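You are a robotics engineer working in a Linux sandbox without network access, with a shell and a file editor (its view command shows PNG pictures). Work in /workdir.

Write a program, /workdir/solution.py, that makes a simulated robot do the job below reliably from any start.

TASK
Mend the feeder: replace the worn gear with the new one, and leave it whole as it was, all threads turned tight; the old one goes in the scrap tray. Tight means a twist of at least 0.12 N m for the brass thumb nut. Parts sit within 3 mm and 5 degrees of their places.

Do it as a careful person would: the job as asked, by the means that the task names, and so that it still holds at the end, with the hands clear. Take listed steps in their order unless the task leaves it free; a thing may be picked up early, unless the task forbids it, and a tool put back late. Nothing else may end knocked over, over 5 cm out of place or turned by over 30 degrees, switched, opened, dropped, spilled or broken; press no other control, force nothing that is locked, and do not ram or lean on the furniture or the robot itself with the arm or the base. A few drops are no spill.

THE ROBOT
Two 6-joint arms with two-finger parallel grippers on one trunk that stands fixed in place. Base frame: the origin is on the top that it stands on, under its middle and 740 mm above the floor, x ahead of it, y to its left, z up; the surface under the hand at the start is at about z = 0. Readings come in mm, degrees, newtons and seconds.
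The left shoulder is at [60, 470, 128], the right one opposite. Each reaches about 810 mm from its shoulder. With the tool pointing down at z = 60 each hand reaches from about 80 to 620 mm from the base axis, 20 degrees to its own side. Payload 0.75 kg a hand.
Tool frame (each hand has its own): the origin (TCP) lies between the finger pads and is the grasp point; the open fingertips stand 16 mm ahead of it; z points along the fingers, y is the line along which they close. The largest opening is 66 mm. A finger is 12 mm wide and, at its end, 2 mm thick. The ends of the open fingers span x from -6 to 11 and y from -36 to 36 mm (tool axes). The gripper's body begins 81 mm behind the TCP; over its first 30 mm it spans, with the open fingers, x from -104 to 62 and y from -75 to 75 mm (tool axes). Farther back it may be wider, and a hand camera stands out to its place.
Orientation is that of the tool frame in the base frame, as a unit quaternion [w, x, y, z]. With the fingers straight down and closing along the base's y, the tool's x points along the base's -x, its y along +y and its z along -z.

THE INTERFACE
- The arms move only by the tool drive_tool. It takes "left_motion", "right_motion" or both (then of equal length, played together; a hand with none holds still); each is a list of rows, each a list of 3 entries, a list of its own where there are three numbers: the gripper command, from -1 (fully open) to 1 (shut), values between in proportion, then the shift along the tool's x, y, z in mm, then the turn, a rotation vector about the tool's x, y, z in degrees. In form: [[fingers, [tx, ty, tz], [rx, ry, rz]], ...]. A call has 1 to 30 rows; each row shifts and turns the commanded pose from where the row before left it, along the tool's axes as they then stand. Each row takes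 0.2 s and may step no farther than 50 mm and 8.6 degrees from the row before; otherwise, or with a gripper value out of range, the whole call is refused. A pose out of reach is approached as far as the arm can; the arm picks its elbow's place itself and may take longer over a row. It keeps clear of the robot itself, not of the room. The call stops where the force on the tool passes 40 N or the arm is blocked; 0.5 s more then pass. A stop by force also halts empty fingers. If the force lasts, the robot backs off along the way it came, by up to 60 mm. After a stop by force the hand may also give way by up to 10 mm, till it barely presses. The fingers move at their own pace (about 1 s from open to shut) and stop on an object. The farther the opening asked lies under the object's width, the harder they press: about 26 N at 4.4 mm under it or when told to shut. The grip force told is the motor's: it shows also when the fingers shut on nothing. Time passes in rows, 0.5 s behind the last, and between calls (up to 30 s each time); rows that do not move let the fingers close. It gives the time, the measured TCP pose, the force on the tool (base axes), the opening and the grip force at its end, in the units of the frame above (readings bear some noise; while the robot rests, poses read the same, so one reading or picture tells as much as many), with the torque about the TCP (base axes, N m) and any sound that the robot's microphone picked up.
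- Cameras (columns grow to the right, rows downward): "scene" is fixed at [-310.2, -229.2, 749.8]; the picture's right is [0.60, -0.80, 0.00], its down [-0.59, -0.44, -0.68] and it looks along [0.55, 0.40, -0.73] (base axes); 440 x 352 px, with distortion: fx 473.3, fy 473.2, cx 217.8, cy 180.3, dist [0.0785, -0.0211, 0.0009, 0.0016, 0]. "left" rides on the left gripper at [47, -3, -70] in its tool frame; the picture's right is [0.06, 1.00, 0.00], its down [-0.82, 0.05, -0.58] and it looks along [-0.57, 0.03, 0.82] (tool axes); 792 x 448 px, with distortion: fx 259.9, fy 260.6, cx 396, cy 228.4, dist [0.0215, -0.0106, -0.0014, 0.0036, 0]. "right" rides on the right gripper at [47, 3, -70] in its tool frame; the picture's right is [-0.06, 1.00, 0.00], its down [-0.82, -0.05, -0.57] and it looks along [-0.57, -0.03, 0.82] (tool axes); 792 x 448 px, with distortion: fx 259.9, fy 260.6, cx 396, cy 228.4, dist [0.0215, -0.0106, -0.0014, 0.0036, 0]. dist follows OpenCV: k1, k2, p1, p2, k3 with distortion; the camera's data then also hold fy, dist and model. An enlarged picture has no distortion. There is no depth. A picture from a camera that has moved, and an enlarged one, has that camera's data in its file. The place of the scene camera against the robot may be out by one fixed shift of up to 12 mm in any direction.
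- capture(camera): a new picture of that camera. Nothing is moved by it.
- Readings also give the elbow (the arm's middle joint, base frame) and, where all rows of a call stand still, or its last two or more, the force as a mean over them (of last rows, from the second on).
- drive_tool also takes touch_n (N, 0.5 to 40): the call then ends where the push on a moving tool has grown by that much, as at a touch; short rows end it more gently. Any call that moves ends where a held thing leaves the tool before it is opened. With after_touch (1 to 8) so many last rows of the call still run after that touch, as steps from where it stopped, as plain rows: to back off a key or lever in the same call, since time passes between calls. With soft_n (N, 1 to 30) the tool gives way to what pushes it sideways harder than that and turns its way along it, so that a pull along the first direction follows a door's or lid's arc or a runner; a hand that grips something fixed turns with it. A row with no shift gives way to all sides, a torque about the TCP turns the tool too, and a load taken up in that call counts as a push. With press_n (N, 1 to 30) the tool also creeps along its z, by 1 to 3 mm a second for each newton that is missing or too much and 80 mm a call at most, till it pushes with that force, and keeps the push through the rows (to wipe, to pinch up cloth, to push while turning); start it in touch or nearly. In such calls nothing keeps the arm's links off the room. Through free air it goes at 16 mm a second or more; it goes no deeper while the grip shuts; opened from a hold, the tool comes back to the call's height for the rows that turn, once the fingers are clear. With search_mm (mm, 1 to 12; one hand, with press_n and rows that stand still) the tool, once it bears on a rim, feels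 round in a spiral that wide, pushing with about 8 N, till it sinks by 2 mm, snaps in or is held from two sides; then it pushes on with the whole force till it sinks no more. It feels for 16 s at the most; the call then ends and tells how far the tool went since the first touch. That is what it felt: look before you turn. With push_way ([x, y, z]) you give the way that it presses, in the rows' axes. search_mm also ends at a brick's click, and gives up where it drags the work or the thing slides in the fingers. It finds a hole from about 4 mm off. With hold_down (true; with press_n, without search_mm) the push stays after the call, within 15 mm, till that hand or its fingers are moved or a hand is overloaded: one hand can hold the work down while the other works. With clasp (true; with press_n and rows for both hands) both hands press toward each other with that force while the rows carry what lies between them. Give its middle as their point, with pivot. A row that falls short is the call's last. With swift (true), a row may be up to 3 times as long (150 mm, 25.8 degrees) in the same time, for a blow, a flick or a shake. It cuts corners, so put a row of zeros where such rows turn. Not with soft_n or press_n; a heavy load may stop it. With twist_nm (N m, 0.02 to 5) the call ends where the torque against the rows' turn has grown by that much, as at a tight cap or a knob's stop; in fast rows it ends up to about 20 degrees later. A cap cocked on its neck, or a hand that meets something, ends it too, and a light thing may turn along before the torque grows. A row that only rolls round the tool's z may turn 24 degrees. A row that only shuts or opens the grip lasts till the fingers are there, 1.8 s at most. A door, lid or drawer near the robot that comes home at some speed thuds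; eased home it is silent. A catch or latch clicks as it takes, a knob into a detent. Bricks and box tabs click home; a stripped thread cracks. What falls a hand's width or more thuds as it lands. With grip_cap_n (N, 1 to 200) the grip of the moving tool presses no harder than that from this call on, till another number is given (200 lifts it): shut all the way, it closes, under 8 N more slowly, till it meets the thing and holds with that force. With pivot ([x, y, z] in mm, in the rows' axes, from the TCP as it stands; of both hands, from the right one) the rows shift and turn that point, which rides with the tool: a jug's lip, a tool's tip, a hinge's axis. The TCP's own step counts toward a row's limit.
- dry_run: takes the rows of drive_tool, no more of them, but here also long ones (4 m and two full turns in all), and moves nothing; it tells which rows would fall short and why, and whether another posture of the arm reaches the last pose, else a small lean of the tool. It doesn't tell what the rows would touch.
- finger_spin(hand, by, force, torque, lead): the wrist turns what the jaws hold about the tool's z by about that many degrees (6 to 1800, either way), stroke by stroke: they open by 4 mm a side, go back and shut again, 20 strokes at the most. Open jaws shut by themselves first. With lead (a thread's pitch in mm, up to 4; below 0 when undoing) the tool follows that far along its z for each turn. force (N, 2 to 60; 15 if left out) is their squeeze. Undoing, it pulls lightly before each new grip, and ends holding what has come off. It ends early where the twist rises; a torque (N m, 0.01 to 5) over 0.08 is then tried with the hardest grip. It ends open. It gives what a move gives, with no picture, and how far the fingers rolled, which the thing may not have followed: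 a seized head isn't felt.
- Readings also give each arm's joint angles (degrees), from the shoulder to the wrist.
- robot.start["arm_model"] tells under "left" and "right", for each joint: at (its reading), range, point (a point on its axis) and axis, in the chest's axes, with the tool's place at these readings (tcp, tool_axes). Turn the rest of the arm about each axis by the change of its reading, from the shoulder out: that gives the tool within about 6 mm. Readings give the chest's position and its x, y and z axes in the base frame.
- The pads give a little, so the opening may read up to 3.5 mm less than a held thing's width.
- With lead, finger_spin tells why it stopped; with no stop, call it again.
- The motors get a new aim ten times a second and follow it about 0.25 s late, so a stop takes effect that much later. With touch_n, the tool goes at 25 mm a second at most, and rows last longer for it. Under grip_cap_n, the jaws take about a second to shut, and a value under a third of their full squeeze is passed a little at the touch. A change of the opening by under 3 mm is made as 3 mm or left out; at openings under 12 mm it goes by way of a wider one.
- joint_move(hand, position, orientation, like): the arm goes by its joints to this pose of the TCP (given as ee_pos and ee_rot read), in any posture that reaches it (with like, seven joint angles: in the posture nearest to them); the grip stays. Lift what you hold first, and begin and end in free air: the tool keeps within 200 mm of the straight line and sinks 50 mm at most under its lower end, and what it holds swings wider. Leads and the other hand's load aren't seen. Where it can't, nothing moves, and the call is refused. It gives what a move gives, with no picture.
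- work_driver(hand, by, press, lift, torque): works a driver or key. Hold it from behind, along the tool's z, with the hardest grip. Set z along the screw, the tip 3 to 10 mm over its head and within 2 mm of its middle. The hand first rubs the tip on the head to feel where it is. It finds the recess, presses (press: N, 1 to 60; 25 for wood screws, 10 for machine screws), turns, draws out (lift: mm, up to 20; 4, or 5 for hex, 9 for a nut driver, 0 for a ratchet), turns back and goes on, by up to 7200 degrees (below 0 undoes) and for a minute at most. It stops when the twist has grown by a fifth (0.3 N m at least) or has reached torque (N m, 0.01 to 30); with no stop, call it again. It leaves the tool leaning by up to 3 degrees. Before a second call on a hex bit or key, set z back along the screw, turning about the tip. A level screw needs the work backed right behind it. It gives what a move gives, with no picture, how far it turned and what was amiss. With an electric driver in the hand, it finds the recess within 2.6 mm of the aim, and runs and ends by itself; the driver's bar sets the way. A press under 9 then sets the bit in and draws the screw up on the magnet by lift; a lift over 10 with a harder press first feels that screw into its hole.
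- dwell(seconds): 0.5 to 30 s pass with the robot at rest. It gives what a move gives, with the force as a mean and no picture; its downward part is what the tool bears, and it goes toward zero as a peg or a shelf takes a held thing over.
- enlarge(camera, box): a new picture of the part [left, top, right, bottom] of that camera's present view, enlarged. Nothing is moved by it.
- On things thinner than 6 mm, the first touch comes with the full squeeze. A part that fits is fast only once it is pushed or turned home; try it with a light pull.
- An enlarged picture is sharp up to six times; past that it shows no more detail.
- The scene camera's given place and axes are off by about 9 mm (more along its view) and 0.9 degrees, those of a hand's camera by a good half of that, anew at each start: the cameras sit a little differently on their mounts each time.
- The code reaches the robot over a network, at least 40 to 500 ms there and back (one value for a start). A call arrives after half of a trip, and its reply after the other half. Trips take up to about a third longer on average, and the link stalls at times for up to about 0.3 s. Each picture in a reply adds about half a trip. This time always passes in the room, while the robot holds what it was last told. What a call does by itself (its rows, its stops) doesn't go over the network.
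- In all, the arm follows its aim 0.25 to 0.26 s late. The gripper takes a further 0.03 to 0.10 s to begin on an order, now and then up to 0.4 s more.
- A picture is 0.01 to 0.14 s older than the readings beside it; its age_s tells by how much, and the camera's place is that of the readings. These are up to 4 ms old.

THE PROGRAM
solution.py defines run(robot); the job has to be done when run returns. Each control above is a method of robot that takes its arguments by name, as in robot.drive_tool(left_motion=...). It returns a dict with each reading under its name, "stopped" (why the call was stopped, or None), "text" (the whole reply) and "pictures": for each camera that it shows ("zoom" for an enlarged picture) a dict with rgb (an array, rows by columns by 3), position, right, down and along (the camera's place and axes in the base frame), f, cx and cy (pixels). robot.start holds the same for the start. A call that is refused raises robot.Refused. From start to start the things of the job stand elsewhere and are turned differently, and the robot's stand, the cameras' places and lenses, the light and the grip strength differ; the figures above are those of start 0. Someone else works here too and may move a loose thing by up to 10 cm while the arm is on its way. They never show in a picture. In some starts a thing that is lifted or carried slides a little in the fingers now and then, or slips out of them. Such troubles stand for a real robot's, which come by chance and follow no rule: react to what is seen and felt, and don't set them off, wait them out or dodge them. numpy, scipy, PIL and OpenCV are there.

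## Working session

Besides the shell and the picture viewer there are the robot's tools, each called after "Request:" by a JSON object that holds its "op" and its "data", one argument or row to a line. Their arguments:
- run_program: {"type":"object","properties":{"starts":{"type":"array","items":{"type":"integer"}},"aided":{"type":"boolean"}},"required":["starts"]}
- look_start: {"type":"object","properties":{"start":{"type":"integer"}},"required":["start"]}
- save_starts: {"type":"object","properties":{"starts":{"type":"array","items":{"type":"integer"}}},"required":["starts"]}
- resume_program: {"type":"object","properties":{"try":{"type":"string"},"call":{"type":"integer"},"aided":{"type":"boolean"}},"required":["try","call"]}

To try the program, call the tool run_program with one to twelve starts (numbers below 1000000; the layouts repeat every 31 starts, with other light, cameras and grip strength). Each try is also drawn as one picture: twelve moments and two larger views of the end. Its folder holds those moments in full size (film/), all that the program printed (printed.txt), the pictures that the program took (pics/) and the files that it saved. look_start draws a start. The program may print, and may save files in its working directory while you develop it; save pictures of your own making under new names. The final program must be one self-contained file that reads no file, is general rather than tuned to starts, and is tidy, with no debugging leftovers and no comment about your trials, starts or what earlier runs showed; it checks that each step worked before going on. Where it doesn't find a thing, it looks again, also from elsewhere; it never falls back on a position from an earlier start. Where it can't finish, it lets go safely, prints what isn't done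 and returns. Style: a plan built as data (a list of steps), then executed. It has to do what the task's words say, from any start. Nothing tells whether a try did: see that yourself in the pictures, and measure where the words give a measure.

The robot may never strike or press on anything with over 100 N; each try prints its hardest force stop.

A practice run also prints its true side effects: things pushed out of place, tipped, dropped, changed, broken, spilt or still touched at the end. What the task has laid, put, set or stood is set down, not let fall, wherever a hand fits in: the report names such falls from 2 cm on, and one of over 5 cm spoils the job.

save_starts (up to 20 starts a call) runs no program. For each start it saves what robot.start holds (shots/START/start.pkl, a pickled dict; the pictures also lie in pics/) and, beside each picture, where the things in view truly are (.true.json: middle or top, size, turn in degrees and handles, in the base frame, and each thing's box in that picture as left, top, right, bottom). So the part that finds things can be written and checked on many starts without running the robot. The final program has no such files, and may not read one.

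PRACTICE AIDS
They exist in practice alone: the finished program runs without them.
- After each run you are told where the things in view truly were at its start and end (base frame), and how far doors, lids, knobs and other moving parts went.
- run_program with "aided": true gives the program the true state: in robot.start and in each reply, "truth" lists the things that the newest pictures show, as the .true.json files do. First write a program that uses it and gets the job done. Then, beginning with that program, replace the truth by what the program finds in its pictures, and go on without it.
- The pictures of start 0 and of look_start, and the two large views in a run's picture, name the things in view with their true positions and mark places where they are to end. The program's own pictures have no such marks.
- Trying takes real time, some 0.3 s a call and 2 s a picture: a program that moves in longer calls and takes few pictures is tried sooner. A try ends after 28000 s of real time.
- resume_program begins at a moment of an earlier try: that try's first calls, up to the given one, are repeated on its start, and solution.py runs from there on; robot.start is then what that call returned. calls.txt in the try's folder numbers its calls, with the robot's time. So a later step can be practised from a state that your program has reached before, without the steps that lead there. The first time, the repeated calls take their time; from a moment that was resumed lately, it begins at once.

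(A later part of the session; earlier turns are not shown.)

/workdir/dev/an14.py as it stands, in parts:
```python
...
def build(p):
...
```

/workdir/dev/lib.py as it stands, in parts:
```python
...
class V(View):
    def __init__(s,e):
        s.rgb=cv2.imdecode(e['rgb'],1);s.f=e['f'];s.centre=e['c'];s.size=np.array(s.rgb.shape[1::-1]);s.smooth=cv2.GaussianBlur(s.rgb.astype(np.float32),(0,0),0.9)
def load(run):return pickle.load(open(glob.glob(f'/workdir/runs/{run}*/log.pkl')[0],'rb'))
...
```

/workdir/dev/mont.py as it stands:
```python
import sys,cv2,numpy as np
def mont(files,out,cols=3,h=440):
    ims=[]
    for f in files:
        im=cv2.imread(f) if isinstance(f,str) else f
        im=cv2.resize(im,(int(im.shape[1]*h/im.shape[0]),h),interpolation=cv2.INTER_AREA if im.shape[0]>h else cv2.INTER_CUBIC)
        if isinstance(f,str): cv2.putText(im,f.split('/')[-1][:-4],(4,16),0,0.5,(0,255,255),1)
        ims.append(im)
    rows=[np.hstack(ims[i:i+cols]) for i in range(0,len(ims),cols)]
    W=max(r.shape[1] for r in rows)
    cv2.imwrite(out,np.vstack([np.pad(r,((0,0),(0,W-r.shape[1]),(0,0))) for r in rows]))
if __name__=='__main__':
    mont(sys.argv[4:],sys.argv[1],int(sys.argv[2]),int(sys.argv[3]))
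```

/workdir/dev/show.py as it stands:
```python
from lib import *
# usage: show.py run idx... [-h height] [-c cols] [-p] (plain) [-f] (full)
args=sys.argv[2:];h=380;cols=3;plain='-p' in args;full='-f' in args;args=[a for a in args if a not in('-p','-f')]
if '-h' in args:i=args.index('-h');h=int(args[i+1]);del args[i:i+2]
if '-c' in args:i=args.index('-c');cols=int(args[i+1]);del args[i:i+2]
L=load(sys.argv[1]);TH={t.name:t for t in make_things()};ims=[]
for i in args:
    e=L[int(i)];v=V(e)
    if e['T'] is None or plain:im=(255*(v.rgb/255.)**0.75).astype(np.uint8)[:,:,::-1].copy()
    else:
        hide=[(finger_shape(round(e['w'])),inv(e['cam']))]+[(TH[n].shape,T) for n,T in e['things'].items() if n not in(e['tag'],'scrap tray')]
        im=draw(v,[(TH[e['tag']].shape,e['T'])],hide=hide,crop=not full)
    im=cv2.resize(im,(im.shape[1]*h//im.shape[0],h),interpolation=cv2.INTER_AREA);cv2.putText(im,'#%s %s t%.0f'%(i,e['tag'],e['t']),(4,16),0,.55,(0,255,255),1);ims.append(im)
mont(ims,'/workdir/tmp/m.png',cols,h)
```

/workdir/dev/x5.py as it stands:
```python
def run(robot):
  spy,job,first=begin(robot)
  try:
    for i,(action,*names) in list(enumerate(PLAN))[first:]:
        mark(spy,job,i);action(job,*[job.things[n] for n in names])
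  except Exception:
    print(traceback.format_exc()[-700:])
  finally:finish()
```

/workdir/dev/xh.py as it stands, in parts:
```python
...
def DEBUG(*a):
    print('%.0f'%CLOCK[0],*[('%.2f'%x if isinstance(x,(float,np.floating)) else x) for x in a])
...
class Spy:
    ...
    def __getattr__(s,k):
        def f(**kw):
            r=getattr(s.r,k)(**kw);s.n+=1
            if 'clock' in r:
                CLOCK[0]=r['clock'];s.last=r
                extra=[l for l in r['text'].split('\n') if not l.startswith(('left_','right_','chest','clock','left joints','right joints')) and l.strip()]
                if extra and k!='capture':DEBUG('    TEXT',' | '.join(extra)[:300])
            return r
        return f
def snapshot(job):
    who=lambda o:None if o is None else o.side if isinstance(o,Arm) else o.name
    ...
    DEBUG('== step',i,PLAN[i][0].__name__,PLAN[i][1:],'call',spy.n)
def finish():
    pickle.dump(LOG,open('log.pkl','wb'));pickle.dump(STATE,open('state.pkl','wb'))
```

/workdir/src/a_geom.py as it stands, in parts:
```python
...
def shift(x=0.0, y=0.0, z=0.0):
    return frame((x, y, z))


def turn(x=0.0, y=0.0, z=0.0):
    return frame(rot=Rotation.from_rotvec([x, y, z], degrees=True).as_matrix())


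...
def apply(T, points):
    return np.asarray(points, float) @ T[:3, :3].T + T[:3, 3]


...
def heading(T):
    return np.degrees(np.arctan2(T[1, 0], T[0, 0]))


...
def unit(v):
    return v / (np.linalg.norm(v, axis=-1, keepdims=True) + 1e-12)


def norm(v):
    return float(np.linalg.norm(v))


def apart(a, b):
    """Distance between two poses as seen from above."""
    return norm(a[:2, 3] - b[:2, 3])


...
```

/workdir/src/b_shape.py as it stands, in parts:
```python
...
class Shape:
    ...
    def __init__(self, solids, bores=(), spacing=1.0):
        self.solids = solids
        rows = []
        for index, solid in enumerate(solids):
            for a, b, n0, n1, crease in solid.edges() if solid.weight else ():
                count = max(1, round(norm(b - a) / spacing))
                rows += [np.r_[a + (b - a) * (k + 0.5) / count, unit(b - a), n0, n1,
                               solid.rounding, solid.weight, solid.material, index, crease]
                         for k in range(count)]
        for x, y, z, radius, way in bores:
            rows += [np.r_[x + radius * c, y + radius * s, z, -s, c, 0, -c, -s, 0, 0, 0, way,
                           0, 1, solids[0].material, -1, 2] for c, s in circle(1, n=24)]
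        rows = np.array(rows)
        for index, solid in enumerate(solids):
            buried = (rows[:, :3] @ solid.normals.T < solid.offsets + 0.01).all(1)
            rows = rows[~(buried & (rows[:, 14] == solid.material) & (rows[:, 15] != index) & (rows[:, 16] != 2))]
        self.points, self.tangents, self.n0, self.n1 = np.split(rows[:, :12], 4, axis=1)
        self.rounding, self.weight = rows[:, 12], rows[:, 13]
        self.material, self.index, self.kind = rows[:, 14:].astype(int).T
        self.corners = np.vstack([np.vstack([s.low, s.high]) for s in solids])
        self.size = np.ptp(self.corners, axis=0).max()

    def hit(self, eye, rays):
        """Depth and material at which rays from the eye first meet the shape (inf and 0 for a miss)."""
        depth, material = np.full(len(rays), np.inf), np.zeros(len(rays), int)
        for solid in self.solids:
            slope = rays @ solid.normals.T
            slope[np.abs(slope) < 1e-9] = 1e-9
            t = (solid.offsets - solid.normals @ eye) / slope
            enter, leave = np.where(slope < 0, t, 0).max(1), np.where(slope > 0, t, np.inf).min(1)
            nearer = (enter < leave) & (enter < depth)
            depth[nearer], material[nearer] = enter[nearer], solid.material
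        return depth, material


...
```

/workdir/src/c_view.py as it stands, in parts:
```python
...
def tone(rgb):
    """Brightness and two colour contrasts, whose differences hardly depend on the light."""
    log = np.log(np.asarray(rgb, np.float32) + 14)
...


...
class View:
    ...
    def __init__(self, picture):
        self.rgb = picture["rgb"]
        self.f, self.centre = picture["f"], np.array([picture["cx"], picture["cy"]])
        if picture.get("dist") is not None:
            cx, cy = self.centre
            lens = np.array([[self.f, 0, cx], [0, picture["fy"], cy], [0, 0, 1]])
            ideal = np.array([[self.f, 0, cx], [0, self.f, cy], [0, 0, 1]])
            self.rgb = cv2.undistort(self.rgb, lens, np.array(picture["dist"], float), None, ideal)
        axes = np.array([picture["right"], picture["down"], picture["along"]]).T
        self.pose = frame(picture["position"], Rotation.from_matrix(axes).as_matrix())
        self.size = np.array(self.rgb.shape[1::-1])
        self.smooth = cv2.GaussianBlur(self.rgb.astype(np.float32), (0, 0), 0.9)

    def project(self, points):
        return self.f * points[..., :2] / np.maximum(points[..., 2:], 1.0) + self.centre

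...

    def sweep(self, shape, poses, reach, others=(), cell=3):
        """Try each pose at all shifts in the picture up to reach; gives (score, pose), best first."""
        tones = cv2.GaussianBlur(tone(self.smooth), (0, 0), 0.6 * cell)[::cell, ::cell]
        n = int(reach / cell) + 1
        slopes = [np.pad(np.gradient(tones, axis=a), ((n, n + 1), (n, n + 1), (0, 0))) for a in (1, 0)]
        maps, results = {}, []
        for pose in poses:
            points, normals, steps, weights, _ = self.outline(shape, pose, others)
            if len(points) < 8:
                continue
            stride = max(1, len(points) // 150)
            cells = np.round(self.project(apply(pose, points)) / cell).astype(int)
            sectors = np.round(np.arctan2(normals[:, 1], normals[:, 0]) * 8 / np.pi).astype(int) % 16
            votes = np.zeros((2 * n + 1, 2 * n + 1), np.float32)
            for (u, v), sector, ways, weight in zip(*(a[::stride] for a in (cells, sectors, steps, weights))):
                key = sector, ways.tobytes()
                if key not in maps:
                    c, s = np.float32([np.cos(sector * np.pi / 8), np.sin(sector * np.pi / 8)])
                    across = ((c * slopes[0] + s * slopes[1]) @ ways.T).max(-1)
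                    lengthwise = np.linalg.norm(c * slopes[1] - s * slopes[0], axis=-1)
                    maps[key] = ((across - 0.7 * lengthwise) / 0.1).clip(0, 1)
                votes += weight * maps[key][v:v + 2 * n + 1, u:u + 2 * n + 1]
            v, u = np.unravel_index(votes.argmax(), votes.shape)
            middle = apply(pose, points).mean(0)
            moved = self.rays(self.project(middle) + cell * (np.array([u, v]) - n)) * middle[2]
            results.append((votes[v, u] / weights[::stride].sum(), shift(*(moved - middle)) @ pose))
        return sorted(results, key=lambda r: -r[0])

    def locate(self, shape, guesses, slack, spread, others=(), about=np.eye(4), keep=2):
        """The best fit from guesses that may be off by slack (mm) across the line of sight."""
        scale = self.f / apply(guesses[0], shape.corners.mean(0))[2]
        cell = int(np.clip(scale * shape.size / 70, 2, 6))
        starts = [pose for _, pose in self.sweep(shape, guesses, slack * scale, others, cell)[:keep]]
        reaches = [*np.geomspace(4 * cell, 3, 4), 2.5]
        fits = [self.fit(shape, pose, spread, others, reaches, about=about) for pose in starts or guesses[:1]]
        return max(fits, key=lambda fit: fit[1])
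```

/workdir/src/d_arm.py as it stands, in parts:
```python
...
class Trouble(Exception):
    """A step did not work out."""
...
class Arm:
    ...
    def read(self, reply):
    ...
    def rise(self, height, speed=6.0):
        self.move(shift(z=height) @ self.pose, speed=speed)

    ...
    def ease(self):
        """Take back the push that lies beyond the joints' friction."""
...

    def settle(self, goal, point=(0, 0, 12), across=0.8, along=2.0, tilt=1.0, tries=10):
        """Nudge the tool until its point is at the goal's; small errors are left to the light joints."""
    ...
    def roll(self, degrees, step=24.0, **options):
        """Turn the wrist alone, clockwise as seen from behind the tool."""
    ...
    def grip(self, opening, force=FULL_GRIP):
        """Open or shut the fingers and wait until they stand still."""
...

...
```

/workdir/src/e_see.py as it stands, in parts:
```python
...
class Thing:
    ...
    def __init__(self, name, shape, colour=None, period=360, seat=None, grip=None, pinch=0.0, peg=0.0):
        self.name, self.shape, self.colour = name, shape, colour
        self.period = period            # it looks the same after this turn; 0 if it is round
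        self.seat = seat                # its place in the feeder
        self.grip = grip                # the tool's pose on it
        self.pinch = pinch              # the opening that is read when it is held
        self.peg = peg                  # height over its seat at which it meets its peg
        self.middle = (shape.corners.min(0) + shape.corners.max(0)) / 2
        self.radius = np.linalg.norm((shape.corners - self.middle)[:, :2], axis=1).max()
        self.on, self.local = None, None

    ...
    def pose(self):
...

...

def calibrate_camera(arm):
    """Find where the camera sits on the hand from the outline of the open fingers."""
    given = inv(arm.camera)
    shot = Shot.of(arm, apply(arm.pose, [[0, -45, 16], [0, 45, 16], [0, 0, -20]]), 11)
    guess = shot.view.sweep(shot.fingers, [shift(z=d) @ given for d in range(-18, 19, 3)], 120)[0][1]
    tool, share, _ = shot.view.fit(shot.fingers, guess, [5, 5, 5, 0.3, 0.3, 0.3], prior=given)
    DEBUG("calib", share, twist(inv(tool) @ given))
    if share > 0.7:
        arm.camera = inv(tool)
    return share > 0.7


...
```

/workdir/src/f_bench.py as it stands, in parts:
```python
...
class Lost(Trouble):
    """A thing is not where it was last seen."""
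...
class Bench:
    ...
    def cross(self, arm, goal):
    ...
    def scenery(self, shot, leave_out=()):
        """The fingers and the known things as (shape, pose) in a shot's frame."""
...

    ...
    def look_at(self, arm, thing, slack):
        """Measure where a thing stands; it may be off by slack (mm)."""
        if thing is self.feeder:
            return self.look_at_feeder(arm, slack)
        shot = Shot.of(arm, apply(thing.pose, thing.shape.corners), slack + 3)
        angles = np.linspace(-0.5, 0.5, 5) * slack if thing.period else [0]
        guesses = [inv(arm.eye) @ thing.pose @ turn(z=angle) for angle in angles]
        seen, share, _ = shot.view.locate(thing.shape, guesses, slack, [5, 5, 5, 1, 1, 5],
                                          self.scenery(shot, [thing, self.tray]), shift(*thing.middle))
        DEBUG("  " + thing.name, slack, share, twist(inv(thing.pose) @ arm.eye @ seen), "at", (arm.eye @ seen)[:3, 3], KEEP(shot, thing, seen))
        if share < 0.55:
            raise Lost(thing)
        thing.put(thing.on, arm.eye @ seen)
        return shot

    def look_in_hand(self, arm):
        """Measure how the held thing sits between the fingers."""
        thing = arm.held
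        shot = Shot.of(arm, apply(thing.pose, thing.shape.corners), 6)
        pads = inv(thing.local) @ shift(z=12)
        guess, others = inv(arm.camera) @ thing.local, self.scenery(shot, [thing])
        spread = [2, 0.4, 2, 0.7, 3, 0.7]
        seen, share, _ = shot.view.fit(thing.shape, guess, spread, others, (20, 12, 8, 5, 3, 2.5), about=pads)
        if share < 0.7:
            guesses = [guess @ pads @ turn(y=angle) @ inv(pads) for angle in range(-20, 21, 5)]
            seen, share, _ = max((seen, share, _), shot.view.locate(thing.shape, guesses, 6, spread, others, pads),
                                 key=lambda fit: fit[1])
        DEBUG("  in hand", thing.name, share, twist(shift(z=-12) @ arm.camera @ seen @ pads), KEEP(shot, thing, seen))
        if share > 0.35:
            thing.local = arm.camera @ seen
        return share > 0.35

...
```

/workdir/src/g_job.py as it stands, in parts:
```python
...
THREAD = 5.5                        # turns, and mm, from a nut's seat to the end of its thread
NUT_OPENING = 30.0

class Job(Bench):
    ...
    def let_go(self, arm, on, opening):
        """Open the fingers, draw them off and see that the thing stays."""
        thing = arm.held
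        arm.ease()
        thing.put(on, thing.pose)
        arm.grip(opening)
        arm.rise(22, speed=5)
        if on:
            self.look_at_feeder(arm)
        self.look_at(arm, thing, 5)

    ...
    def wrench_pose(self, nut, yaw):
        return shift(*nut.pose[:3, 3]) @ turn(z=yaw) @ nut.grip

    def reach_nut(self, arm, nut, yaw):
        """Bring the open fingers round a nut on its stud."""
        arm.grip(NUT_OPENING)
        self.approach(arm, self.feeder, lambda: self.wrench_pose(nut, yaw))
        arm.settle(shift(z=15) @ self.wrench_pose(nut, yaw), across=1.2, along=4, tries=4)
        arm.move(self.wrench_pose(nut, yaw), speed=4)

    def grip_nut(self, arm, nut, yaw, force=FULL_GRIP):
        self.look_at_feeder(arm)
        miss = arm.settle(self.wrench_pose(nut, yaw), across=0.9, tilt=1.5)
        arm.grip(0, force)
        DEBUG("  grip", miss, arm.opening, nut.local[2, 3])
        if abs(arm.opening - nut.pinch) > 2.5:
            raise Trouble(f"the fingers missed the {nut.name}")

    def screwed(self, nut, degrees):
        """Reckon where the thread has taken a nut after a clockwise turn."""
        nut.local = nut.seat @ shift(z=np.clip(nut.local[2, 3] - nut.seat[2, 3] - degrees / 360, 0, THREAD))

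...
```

```bash
cd /workdir
python3 - <<'E'
p='/workdir/src/b_shape.py';s=open(p).read()
s=s.replace('''        self.size = np.ptp(self.corners, axis=0).max()
''','''        self.size = np.ptp(self.corners, axis=0).max()
        self.middle = (self.corners.min(0) + self.corners.max(0)) / 2
        self.bound = np.linalg.norm(self.corners - self.middle, axis=1).max() + 2
''')
s=s.replace('''        for solid in self.solids:
            slope = rays''','''        if np.linalg.norm(np.cross(unit(rays), self.middle - eye), axis=1).min(initial=np.inf) > self.bound:
            return depth, material
        for solid in self.solids:
            slope = rays''')
open(p,'w').write(s)
p='/workdir/src/c_view.py';s=open(p).read()
s=s.replace('''(0, 0), 0.9)

    def project''','''(0, 0), 0.9)
        self.coarse = {}

    def project''')
s=s.replace('''        tones = cv2.GaussianBlur(tone(self.smooth), (0, 0), 0.6 * cell)[::cell, ::cell]
        n = int(reach / cell) + 1
        slopes = [np.pad(np.gradient(tones, axis=a), ((n, n + 1), (n, n + 1), (0, 0))) for a in (1, 0)]
        maps, results = {}, []
''','''        n, results = int(reach / cell) + 1, []
''')
a=s.index("                key = sector, ways.tobytes()");b=s.index("            v, u = np.unravel_index")
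s=s[:a]+'''                window = self.edge_map(cell, sector, ways)[max(0, v - n):v + n + 1, max(0, u - n):u + n + 1]
                top, left = max(0, n - v), max(0, n - u)
                votes[top:top + window.shape[0], left:left + window.shape[1]] += weight * window
'''+s[b:]
s=s.replace('''    def sweep(self''','''    def edge_map(self, cell, sector, ways):
        """On a coarse grid, how clearly the tone steps in one of these ways towards one of 16 directions."""
        if cell not in self.coarse:
            tones = cv2.GaussianBlur(tone(self.smooth), (0, 0), 0.6 * cell)[::cell, ::cell]
            self.coarse[cell] = np.gradient(tones, axis=(1, 0))
        key = cell, sector, ways.tobytes()
        if key not in self.coarse:
            dx, dy = self.coarse[cell]
            c, s = np.float32([np.cos(sector * np.pi / 8), np.sin(sector * np.pi / 8)])
            across, lengthwise = ((c * dx + s * dy) @ ways.T).max(-1), np.linalg.norm(c * dy - s * dx, axis=-1)
            self.coarse[key] = ((across - 0.7 * lengthwise) / 0.1).clip(0, 1)
        return self.coarse[key]

    def sweep(self''')
s=s.replace("apply(guesses[0], shape.corners.mean(0))[2]","max(30, apply(guesses[0], shape.middle)[2])")
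open(p,'w').write(s)
p='/workdir/dev/lib.py';s=open(p).read()
s=s.replace("s.f=e['f'];","s.coarse={};s.f=e['f'];");open(p,'w').write(s)
p='/workdir/src/e_see.py';s=open(p).read()
s=s.replace("self.middle = (shape.corners.min(0) + shape.corners.max(0)) / 2","self.middle = shape.middle")
s=s.replace('''def calibrate_camera''','''def sharpen(view, shape, fit, spread, others, about):
    """A nut is found by its round outline, and then measured by its flutes."""
    if shape is not NUT:
        return fit
    fits = [view.fit(FLUTED_NUT, fit[0] @ turn(z=angle), [*spread[:5], 4], others, (5, 3, 2.5), about=about)
            for angle in (-5, 0, 5)]
    return max([fit] + fits, key=lambda fit: fit[1])


def calibrate_camera''')
open(p,'w').write(s)
p='/workdir/src/f_bench.py';s=open(p).read()
s=s.replace('''        seen, share, _ = shot.view.locate(thing.shape, guesses, slack, [5, 5, 5, 1, 1, 5],
                                          self.scenery(shot, [thing, self.tray]), shift(*thing.middle))
''','''        terms = [5, 5, 5, 1, 1, 5], self.scenery(shot, [thing, self.tray]), shift(*thing.middle)
        seen, share, _ = sharpen(shot.view, thing.shape, shot.view.locate(thing.shape, guesses, slack, *terms), *terms)
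''')
a=s.index("        guess, others = inv(arm.camera) @ thing.local");b=s.index('        DEBUG("  in hand"')
s=s[:a]+'''        guess, spread, others = inv(arm.camera) @ thing.local, [2, 0.4, 2, 0.7, 3, 0.7], self.scenery(shot, [thing])
        fit = shot.view.fit(thing.shape, guess, spread, others, (20, 12, 8, 5, 3, 2.5), about=pads)
        if fit[1] < 0.7:
            guesses = [guess @ pads @ turn(y=angle) @ inv(pads) for angle in range(-20, 21, 5)]
            fit = max(fit, shot.view.locate(thing.shape, guesses, 6, spread, others, pads), key=lambda fit: fit[1])
        seen, share, _ = sharpen(shot.view, thing.shape, fit, spread, others, pads)
        if not thing.period:
            seen = seen @ turn(z=-heading(inv(guess) @ seen))
'''+s[b:]
s=s.replace('''        if share < 0.55:
            raise Lost(thing)
''','''        if share < 0.55:
            raise Lost(thing)
        if not thing.period:
            seen = seen @ turn(z=-heading(inv(guesses[0]) @ seen))
''')
open(p,'w').write(s)
p='/workdir/src/g_job.py';s=open(p).read()
s=s.replace('''        return shift(*nut.pose[:3, 3]) @ turn(z=yaw) @ nut.grip
''','''        """The hand on a nut, with the fingertips high enough to pass the cover's knob."""
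        lift = max(0, 2.5 - (nut.local - nut.seat)[2, 3])
        return shift(*nut.pose[:3, 3]) @ shift(z=lift) @ turn(z=yaw) @ nut.grip
''')
s=s.replace('''        miss = arm.settle(self.wrench_pose(nut, yaw), across=0.9, tilt=1.5)
''','''        if apart(arm.pose, self.wrench_pose(nut, yaw)) > 6:
            raise Trouble(f"the fingers have left the {nut.name}")
        miss = arm.settle(self.wrench_pose(nut, yaw), across=0.9, along=1.5, tilt=0.8)
''')
s=s.replace('''    def screwed(self''','''    def turn_back(self, arm, nut, degrees):
        """Let go of a nut and roll the wrist back for the next stroke."""
        arm.grip(NUT_OPENING)
        while (inv(self.feeder.pose) @ arm.pose)[2, 3] - FINGERTIP < 94:
            arm.rise(2)
        arm.roll(degrees)

    def screwed(self''')
s=s.replace('''            arm.grip(NUT_OPENING)
            arm.roll(last - first)''','''            self.turn_back(arm, nut, last - first)''')
s=s.replace('''        arm.ease()
        arm.grip(NUT_OPENING)
        arm.roll(last - first)''','''        arm.ease()
        self.turn_back(arm, nut, last - first)''')
s=s.replace("NUT_OPENING = 30.0","NUT_OPENING = 29.5")
open(p,'w').write(s)
p='/workdir/dev/xh.py';s=open(p).read()
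s=s.replace('''                CLOCK[0]=r['clock'];s.last=r
''','''                CLOCK[0]=r['clock'];s.last=r
                for h in('left','right'):
                    if h+'_motion' in kw:
                        a=JOB.arms[h=='right'];m=kw[h+'_motion']
                        TRACE.append('%d t%.1f %s n%d g%.2f %s p%s q%s F%s T%s w%.1f/%.0f %s'%(s.n,r['clock'],h[0],len(m),m[0][0],np.sum([x[1]+x[2] for x in m],0).round(1).tolist(),r[h+'_ee_pos'],np.array(r[h+'_joint angles'])[JOINTS].tolist(),r[h+'_force'],r[h+'_wrist_torque'],r[h+'_grip_width'],r[h+'_grip_force'],r['stopped'] or ''))
''').replace("LOG=[];","LOG=[];TRACE=[];").replace("def finish():\n","def finish():\n    open('trace.txt','w').write('\\n'.join(TRACE))\n")
open(p,'w').write(s)
E
python3 dev/an18.py | cut -c1-150 | head -6; python3 dev/build.py dev/xh.py dev/x5.py
```

```text
9 filament feeder 4.6s [(0.99, 3, 0, 6, -1, -2), (0.91, 0, 0, 8, 3, -3)]
9 scrap tray 0.3s [(1.0, 0, 0, 9, 0, -2), (0.98, 1, 0, 5, 12, 87)]
9 new gear 2.1s [(1.0, 2, 2, 5, -7, 0), (0.69, 0, 5, 211, 2, 0), (0.67, 1, 4, 237, 1, 0), (0.61, 0, 3, 215, 7, 0), (0.55, 3, 3, 273, 0, 0), (0.54, 3, 
Traceback (most recent call last):
  File "/workdir/dev/an18.py", line 24, in <module>
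    ims.append(cv2.applyColorMap((ch.room([])*3).clip(0,255).astype(np.uint8)[::-1,::-1].copy(),cv2.COLORMAP_INFERNO)*ch.bare[::-1,::-1,None].astype(np.uint8)+40*ch.bare[::-1,::-1,None].astype(np.uint8)*0)
                                  ~~~~~~~^^^^
  File "/workdir/src/e_see.py", line 126, in room
    bare[self.cells(taken)] = 0
         ~~~~~~~~~~^^^^^^^
  File "/workdir/src/e_see.py", line 120, in cells
    index = np.round((points[..., :2] - self.points[0, 0, :2]) / self.CELL).astype(int)
                      ~~~~~~^^^^^^^^^
TypeError: list indices must be integers or slices, not tuple
```

Request:
{"op": "run_program", "data": {
  "starts": [1,7],
  "aided": true
}}

```text
start 1: the program ran to its end; ended at 728 s after 548 calls; force stops 0; side effects: feeder gear is still touched; picture: runs/020_start1/film.png
truly, at the start (base frame, mm): filament feeder middle [132.0, -17.0, 46.0], turned -110.0 degrees; new gear middle [99.0, 177.0, 16.0], turned -93.0 degrees; idler lever middle [118.0, -28.0, 68.0], turned -110.0 degrees; feeder cover middle [132.0, -17.0, 89.0], turned -110.0 degrees; brass thumb nut middle [144.0, 16.0, 93.0], turned -110.0 degrees; brass thumb nut middle [119.0, -50.0, 93.0], turned -110.0 degrees; worn gear middle [132.0, -17.0, 65.0], turned -110.0 degrees; scrap tray top [40.0, -172.0, 4.0], turned -102.0 degrees; feeder leaflet middle [322.0, 67.0, 133.0], turned -89.0 degrees; scrap tray middle [40.0, -172.0, 11.0], turned -102.0 degrees; spares board middle [82.0, 224.0, 8.0], turned -64.0 degrees
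truly, at the end (base frame, mm): filament feeder middle [128.0, -19.0, 46.0], turned -106.0 degrees; new gear middle [128.0, -16.0, 80.0], turned -16.0 degrees; idler lever middle [268.0, -253.0, 10.0], turned 125.0 degrees; feeder cover middle [175.0, -258.0, 9.0], turned -115.0 degrees; brass thumb nut middle [168.0, 126.0, 7.0], turned 132.0 degrees; brass thumb nut middle [162.0, -178.0, 7.0], turned -8.0 degrees; worn gear middle [42.0, -173.0, 11.0], turned 18.0 degrees; scrap tray top [40.0, -172.0, 4.0], turned -102.0 degrees; scrap tray middle [40.0, -172.0, 11.0], turned -102.0 degrees; feeder leaflet middle [322.0, 67.0, 133.0], turned -89.0 degrees; spares board middle [82.0, 224.0, 8.0], turned -64.0 degrees
93     lower [126.67 -21.97  90.05] 2.50
694     lower [126.87 -23.26  89.17] 8.80
694     lower [126.88 -23.38  89.17] 9.10
694   feeder 0.00 0.89 [ 0.34 -0.18 -0.19 -0.05 -0.07 -0.06] at [127.77 -20.65  -0.19] #96
694   in hand new gear 0.75 [-0.    0.02 -0.01 -0.05 -0.    0.01] #97
694   landed [ 3.31  1.15 12.7   0.1  -1.02 -0.16] 9.10 [('t feeder', [128.0, -19.0, 46.0], -106.0, 0), ('new gear', [127.0, -22.0, 79.0], -16.0, 2)]
697   in hand new gear 0.74 [ 0.02 -0.01 -0.03 -0.03  0.03  0.  ] #98
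706   feeder 0.00 0.88 [-0.25  0.23  0.09  0.01  0.05  0.  ] at [128.29 -20.16   0.09] #99
706   aim [ 0.21 -0.28 18.28  0.26 -0.49  0.16]
707     lower [125.78 -21.19  93.24] 2.50
708     lower [126.08 -21.8   91.25] 2.70
709     lower [125.89 -22.31  89.45] 2.60
710     lower [126.09 -23.9   89.47] 7.80
710   feeder 0.00 0.89 [ 0.26 -0.25  0.04 -0.06 -0.08  0.01] at [127.92 -20.58   0.04] #100
710   in hand new gear 0.74 [-0.01  0.01  0.02 -0.02 -0.    0.  ] #101
710   landed [ 4.24  0.42 12.79  0.37 -1.39  0.03] 7.80 [('t feeder', [128.0, -19.0, 46.0], -106.0, 0), ('new gear', [126.0, -23.0, 79.0], -16.0, 3)]
712   in hand new gear 0.75 [ 0.   -0.01 -0.01 -0.    0.    0.  ] #102
716   feeder 0.00 0.88 [-0.33  0.09 -0.06  0.06  0.1  -0.02] at [128.41 -19.98  -0.06] #103
716   aim [ 0.34  0.05 18.99  0.03 -0.28  0.07]
717     lower [126.78 -21.29  94.45] 0.60
718     lower [127.19 -20.69  93.05] 3.60
719     lower [127.1  -21.57  91.04] 3.10
720     lower [127.3  -20.8   88.45] 3.50
721     lower [127.63 -19.9   84.36] 3.70
722     lower [127.84 -20.07  80.78] 4.20
723     lower [127.95 -20.    77.58] 3.50
724     lower [128.07 -19.9   75.68] 10.60
724     lower [127.97 -19.89  75.69] 13.90
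724   feeder 0.00 0.89 [ 0.2  -0.26 -0.05 -0.38 -0.16  0.01] at [127.79 -20.52  -0.04] #104
724   in hand new gear 0.77 [-0.46  0.07  0.63  0.15 -0.71 -0.01] #105
724   landed [-0.13  1.76 -1.45  1.22 -1.13 -0.02] 13.90 [('t feeder', [128.0, -19.0, 46.0], -106.0, 0), ('new gear', [128.0, -19.0, 65.0], -16.0, 2)]
Traceback (most recent call last):
  File "solution.py", line 1500, in run
    mark(spy,job,i);action(job,*[job.things[n] for n in names])
                    ~~~~~~^^^^^^^^^^^^^^^^^^^^^^^^^^^^^^^^^^^^^
  File "solution.py", line 1312, in fit
    self.slide_on(arm, spin)
    ~~~~~~~~~~~~~^^^^^^^^^^^
  File "solution.py", line 1306, in slide_on
    raise Trouble(f"the {thing.name} does not go onto its peg")
<run_path>.Trouble: the new gear does not go onto its peg

start 7: the program ran to its end; ended at 599 s after 504 calls; force stops 0; side effects: feeder gear is still touched; picture: runs/020_start7/film.png
truly, at the start (base frame, mm): filament feeder middle [144.0, -11.0, 46.0], turned 106.0 degrees; new gear middle [132.0, -181.0, 16.0], turned 99.0 degrees; idler lever middle [149.0, 5.0, 68.0], turned 106.0 degrees; feeder cover middle [144.0, -11.0, 89.0], turned 106.0 degrees; brass thumb nut middle [154.0, -45.0, 93.0], turned 106.0 degrees; worn gear middle [144.0, -11.0, 65.0], turned 106.0 degrees; scrap tray top [43.0, 197.0, 4.0], turned 65.0 degrees; scrap tray middle [43.0, 197.0, 11.0], turned 65.0 degrees; spares board middle [95.0, -223.0, 8.0], turned 110.0 degrees
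truly, at the end (base frame, mm): filament feeder middle [146.0, -16.0, 46.0], turned 102.0 degrees; new gear middle [144.0, -17.0, 85.0], turned 113.0 degrees; idler lever middle [16.0, -130.0, 10.0], turned 87.0 degrees; feeder cover middle [201.0, -339.0, 9.0], turned 88.0 degrees; brass thumb nut middle [192.0, -160.0, 7.0], turned -89.0 degrees; brass thumb nut middle [168.0, 148.0, 7.0], turned -118.0 degrees; worn gear middle [46.0, 198.0, 11.0], turned 4.0 degrees; scrap tray top [43.0, 197.0, 4.0], turned 65.0 degrees; spares board middle [95.0, -223.0, 8.0], turned 110.0 degrees; scrap tray middle [43.0, 197.0, 11.0], turned 65.0 degrees; feeder leaflet middle [-170.0, -26.0, 133.0], turned 94.0 degrees
.78 -11.59  97.46] 3.40
565     lower [145.59 -12.06  95.45] 3.20
566     lower [145.51 -12.34  93.25] 4.60
567     lower [145.72 -12.33  90.84] 7.00
568     lower [145.73 -12.14  90.85] 13.50
568   feeder 0.00 0.92 [-0.21 -0.01 -0.18 -0.03  0.02 -0.01] at [145.8  -12.57  -0.18] #90
568   in hand new gear 0.67 [-0.05 -0.03  0.12  0.03  0.01  0.  ] #91
568   landed [-0.39 -0.39 10.43 -0.2   0.12 -0.26] 13.50 [('t feeder', [146.0, -16.0, 46.0], 102.0, 0), ('new gear', [144.0, -16.0, 79.0], 113.0, 1)]
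570   in hand new gear 0.70 [ 0.02  0.02 -0.05 -0.03 -0.01 -0.  ] #92
572   feeder 0.00 0.91 [ 0.18  0.23 -0.05  0.07 -0.02 -0.02] at [145.38 -12.43  -0.05] #93
572   aim [ 0.37 -0.06 18.12 -0.11 -0.09 -0.02]
573     lower [146.62 -13.29  95.73] 3.50
574     lower [146.36 -14.18  91.52] 2.90
574     lower [146.48 -14.07  91.24] 13.00
574   feeder 0.00 0.90 [-0.04  0.21  0.2   0.13  0.03  0.03] at [145.55 -12.55   0.2 ] #94
574   in hand new gear 0.69 [-0.02 -0.01  0.04  0.05 -0.01  0.  ] #95
574   landed [ 1.7   0.16 10.44  0.62  0.29 -0.13] 13.00 [('t feeder', [146.0, -16.0, 46.0], 102.0, 0), ('new gear', [145.0, -18.0, 79.0], 113.0, 0)]
576   in hand new gear 0.69 [0.01 0.01 0.   0.02 0.01 0.  ] #96
588     settle 10  [ 0.97  0.08 -0.39  0.18 -0.11 -0.18]
588   feeder 0.00 0.91 [ 0.04  0.15 -0.29 -0.03 -0.03  0.08] at [145.96 -12.22  -0.29] #97
588   aim [-0.17 -0.78 18.27 -0.18 -0.18  0.1 ]
594   feeder 0.00 0.93 [ 0.06 -0.24  0.03 -0.08  0.   -0.1 ] at [146.14 -12.31   0.03] #98
594   aim [ 0.24 -0.26 18.31 -0.22 -0.32  0.08]
595     lower [145.81 -11.9   96.52] 3.80
595     lower [146.32 -11.47  93.5 ] 4.10
596     lower [146.24 -11.46  91.3 ] 8.40
597     lower [146.34 -11.06  91.31] 15.10
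597   feeder 0.00 0.90 [-0.09 -0.24  0.28 -0.02  0.03 -0.05] at [146.   -12.45   0.28] #99
597   in hand new gear 0.71 [ 0.01 -0.02 -0.03  0.02 -0.    0.  ] #100
597   landed [-1.09  0.26 10.47 -0.11 -0.09  0.09] 15.10 [('t feeder', [146.0, -16.0, 46.0], 102.0, 0), ('new gear', [144.0, -15.0, 79.0], 113.0, 1)]
Traceback (most recent call last):
  File "solution.py", line 1500, in run
    mark(spy,job,i);action(job,*[job.things[n] for n in names])
                    ~~~~~~^^^^^^^^^^^^^^^^^^^^^^^^^^^^^^^^^^^^^
  File "solution.py", line 1312, in fit
    self.slide_on(arm, spin)
    ~~~~~~~~~~~~~^^^^^^^^^^^
  File "solution.py", line 1306, in slide_on
    raise Trouble(f"the {thing.name} does not go onto its peg")
<run_path>.Trouble: the new gear does not go onto its peg
```

```bash
cd /workdir; grep -v "lower" runs/020_start7/printed.txt | awk '/step 5/{f=1} f' | cut -c1-175 | head -75; python3 dev/show.py 020_start7 100 99 -f -c 2 -h 448; cp tmp/m.png tmp/m1.png; python3 dev/show.py 020_start1 102 103 -f -c 2 -h 448;  python3 dev/mont.py tmp/m.png 1 448 tmp/m1.png tmp/m.png
```

```text
370 == step 5 set_aside ('cover',) call 258
374   feeder 25 0.97 [ 0.02 -0.    0.22  0.01 -0.07  0.02] at [143.96 -13.73   0.07] #47
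376   feeder 0 0.97 [ 0.07 -0.13  0.3  -0.03  0.01  0.  ] at [145.01 -12.67   0.3 ] #48
379   take cover [-0.22  0.84  1.39  0.74 -0.22  0.15] -1.70
383   in hand cover 0.90 [-0.48 -0.09  0.26  0.23 -0.17  0.24] #49
383   place cover 15.51 [ 204. -336.] 90.00
388   in hand cover 0.67 [ 0.17  0.02  0.36  0.1  -0.61  0.12] #50
393   down cover [ 204.15 -334.96    0.17]
396   cover 5 0.79 [ 0.59  0.61 -0.73  0.07 -0.42  0.37] at [ 203.45 -334.27   -0.44] #51
398 == step 6 set_aside ('lever',) call 283
403   feeder 25 0.92 [-0.04 -0.09  0.18 -0.1   0.16 -0.  ] at [146.24 -13.27  -0.45] #52
405   feeder 0 0.90 [-0.04  0.04 -0.1   0.23  0.1  -0.05] at [145.72 -11.21  -0.09] #53
409   take lever [-0.31 -0.65 -0.76  0.55 -0.16  0.19] -1.80
414   in hand lever 0.81 [-0.44 -0.16 -0.09 -0.19 -0.45  0.01] #54
414   place lever 12.71 [ -12. -120.] 90.00
419   in hand lever 0.83 [-0.03  0.01  0.02 -0.34  0.16 -0.04] #55
424   down lever [ -11.4  -120.02   -0.4 ]
428   lever 5 0.94 [-0.02  0.32  0.15  0.35  0.29  0.12] at [ -11.72 -119.94   -0.25] #56
429 == step 7 scrap ('worn gear',) call 308
438   feeder 25 0.86 [-0.01  0.08  0.01  0.07  0.03 -0.03] at [146.38 -19.82   0.04] #57
441   feeder 0 0.93 [ 0.3   0.33  0.15  0.26 -0.07  0.1 ] at [146.02 -17.9    0.15] #58
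444   take worn gear [-0.38 -0.45  1.92 -0.64 -0.16 -0.17] -2.90
449   in hand worn gear 0.66 [-0.44  0.1   0.18  0.12  0.05  0.  ] #59
453   scrap tray 25 1.00 [ 0.13 -3.38 -0.   -0.33 -0.12 -0.16] at [ 46.02 194.2    0.12] #60
455   in hand worn gear 0.65 [-1.73  0.19  2.23  0.06 -1.6  -0.  ] #61
462   down worn gear [ 47.03 192.77   0.86]
466   worn gear 5 0.84 [ 0.12 -2.37  3.26  0.57 -0.08  2.27] at [ 46.86 195.02   4.12] #62
467 == step 8 fit ('new gear',) call 339
475   new gear 25 0.85 [ 2.85 -0.49  5.74  0.47  0.47  0.12] at [ 134.63 -175.89    6.67] #63
477   new gear 6 0.72 [-0.26  0.19  1.24  0.25  0.18 -0.01] at [ 134.39 -175.68    7.92] #64
481   take new gear [ 0.53  0.78  0.38  0.7  -0.13  0.21] -4.10
485   in hand new gear 0.76 [-0.26 -0.01 -0.35 -0.01  1.68 -0.  ] #65
488   feeder 25 0.90 [ 0.01 -0.09 -0.05 -0.04 -0.01  0.04] at [145.35 -10.63   0.28] #66
490   feeder 0 0.93 [-0.04 -0.95  0.19 -0.2   0.04 -0.08] at [146.45 -11.91   0.19] #67
490   in hand new gear 0.75 [-1.19 -0.17  1.42  0.02 -2.94 -0.  ] #68
502   feeder 0.00 0.91 [ 0.18  0.13  0.11  0.04 -0.1  -0.03] at [145.26 -11.88   0.12] #69
502   aim [ 0.2   0.33 17.93 -0.19 -0.31 -0.07]
509   feeder 0.00 0.91 [-0.37 -0.34  0.03 -0.09 -0.04 -0.05] at [145.95 -12.62   0.03] #70
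509   in hand new gear 0.92 [ 0.25  0.06 -0.22  0.02  0.81  0.  ] #71
509   landed [ 0.06  1.89 -3.2  -0.62 -0.08 -0.21] 15.60 [('t feeder', [146.0, -16.0, 46.0], 102.0, 0), ('new gear', [146.0, -16.0, 65.0], 113.0, 0)]
512   in hand new gear 0.71 [-0.28  0.01  0.3  -0.03 -1.08 -0.  ] #72
515   feeder 0.00 0.90 [ 0.6   0.15 -0.01  0.08 -0.05  0.14] at [145.3  -12.4   -0.01] #73
515   aim [ 0.35 -0.09 18.16  0.31  0.12 -0.33]
520   feeder 0.00 0.89 [-0.2   0.16 -0.    0.11  0.09 -0.05] at [145.65 -12.83  -0.  ] #74
520   in hand new gear 0.71 [-0.02 -0.    0.04 -0.01 -0.04 -0.  ] #75
520   landed [-0.8   0.04 10.46  0.38  0.46 -0.31] 12.40 [('t feeder', [146.0, -16.0, 46.0], 102.0, 0), ('new gear', [144.0, -16.0, 79.0], 113.0, 1)]
522   in hand new gear 0.69 [ 0.01  0.02 -0.04 -0.   -0.04 -0.  ] #76
529   feeder 0.00 0.91 [ 0.01 -0.1  -0.26 -0.09 -0.04 -0.08] at [146.14 -12.17  -0.26] #77
529   aim [ 0.07 -0.22 17.36 -0.28 -0.06  0.27]
532   feeder 0.00 0.94 [-0.04 -0.14  0.13 -0.05  0.04 -0.02] at [145.95 -12.53   0.13] #78
532   in hand new gear 0.68 [-0.03 -0.02  0.07  0.03  0.    0.  ] #79
532   landed [ 0.08 -0.51 10.44 -0.25 -0.01  0.29] 11.90 [('t feeder', [146.0, -16.0, 46.0], 102.0, 0), ('new gear', [144.0, -17.0, 79.0], 114.0, 1)]
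534   in hand new gear 0.69 [ 0.02  0.01 -0.05  0.   -0.02  0.  ] #80
538   feeder 0.00 0.90 [ 0.1   0.32 -0.    0.11 -0.04  0.07] at [145.33 -12.36  -0.  ] #81
538   aim [ 0.26 -0.08 17.3   0.27  0.31 -0.02]
546   feeder 0.00 0.91 [-0.12 -0.35 -0.06 -0.16 -0.03 -0.08] at [146.24 -12.47  -0.06] #82
546   in hand new gear 0.89 [ 0.29  0.01 -0.37  0.1   1.07  0.  ] #83
546   landed [ 0.09  1.75 -3.19 -0.52  0.57 -0.54] 13.80 [('t feeder', [146.0, -16.0, 46.0], 102.0, 0), ('new gear', [146.0, -16.0, 65.0], 113.0, 0)]
548   in hand new gear 0.70 [-0.21  0.01  0.19  0.   -1.   -0.  ] #84
550   feeder 0.00 0.89 [ 0.08  0.27 -0.03  0.17  0.02  0.08] at [145.27 -12.83  -0.03] #85
550   aim [ 0.17 -0.31 17.28  0.22  0.3  -0.36]
554   feeder 0.00 0.89 [ 0.08  0.02  0.18  0.04  0.01 -0.04] at [145.99 -12.42   0.18] #86
554   in hand new gear 0.70 [-0.07 -0.02  0.13  0.04 -0.06  0.  ] #87
554   landed [-0.25 -0.16 10.47  0.41  0.51 -0.36] 9.40 [('t feeder', [146.0, -16.0, 46.0], 102.0, 0), ('new gear', [144.0, -16.0, 79.0], 113.0, 1)]
556   in hand new gear 0.70 [ 0.03  0.01 -0.09 -0.03 -0.05 -0.  ] #88
563   feeder 0.00 0.91 [-0.13 -0.31  0.08 -0.17  0.03  0.01] at [146.57 -12.31   0.08] #89
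563   aim [-0.22  0.02 18.34 -0.16 -0.15 -0.19]
568   feeder 0.00 0.92 [-0.21 -0.01 -0.18 -0.03  0.02 -0.01] at [145.8  -12.57  -0.18] #90
568   in hand new gear 0.67 [-0.05 -0.03  0.12  0.03  0.01  0.  ] #91
568   landed [-0.39 -0.39 10.43 -0.2   0.12 -0.26] 13.50 [('t feeder', [146.0, -16.0, 46.0], 102.0, 0), ('new gear', [144.0, -16.0, 79.0], 113.0, 1)]
570   in hand new gear 0.70 [ 0.02  0.02 -0.05 -0.03 -0.01 -0.  ] #92
572   feeder 0.00 0.91 [ 0.18  0.23 -0.05  0.07 -0.02 -0.02] at [145.38 -12.43  -0.05] #93
572   aim [ 0.37 -0.06 18.12 -0.11 -0.09 -0.02]
574   feeder 0.00 0.90 [-0.04  0.21  0.2   0.13  0.03  0.03] at [145.55 -12.55   0.2 ] #94
574   in hand new gear 0.69 [-0.02 -0.01  0.04  0.05 -0.01  0.  ] #95
```

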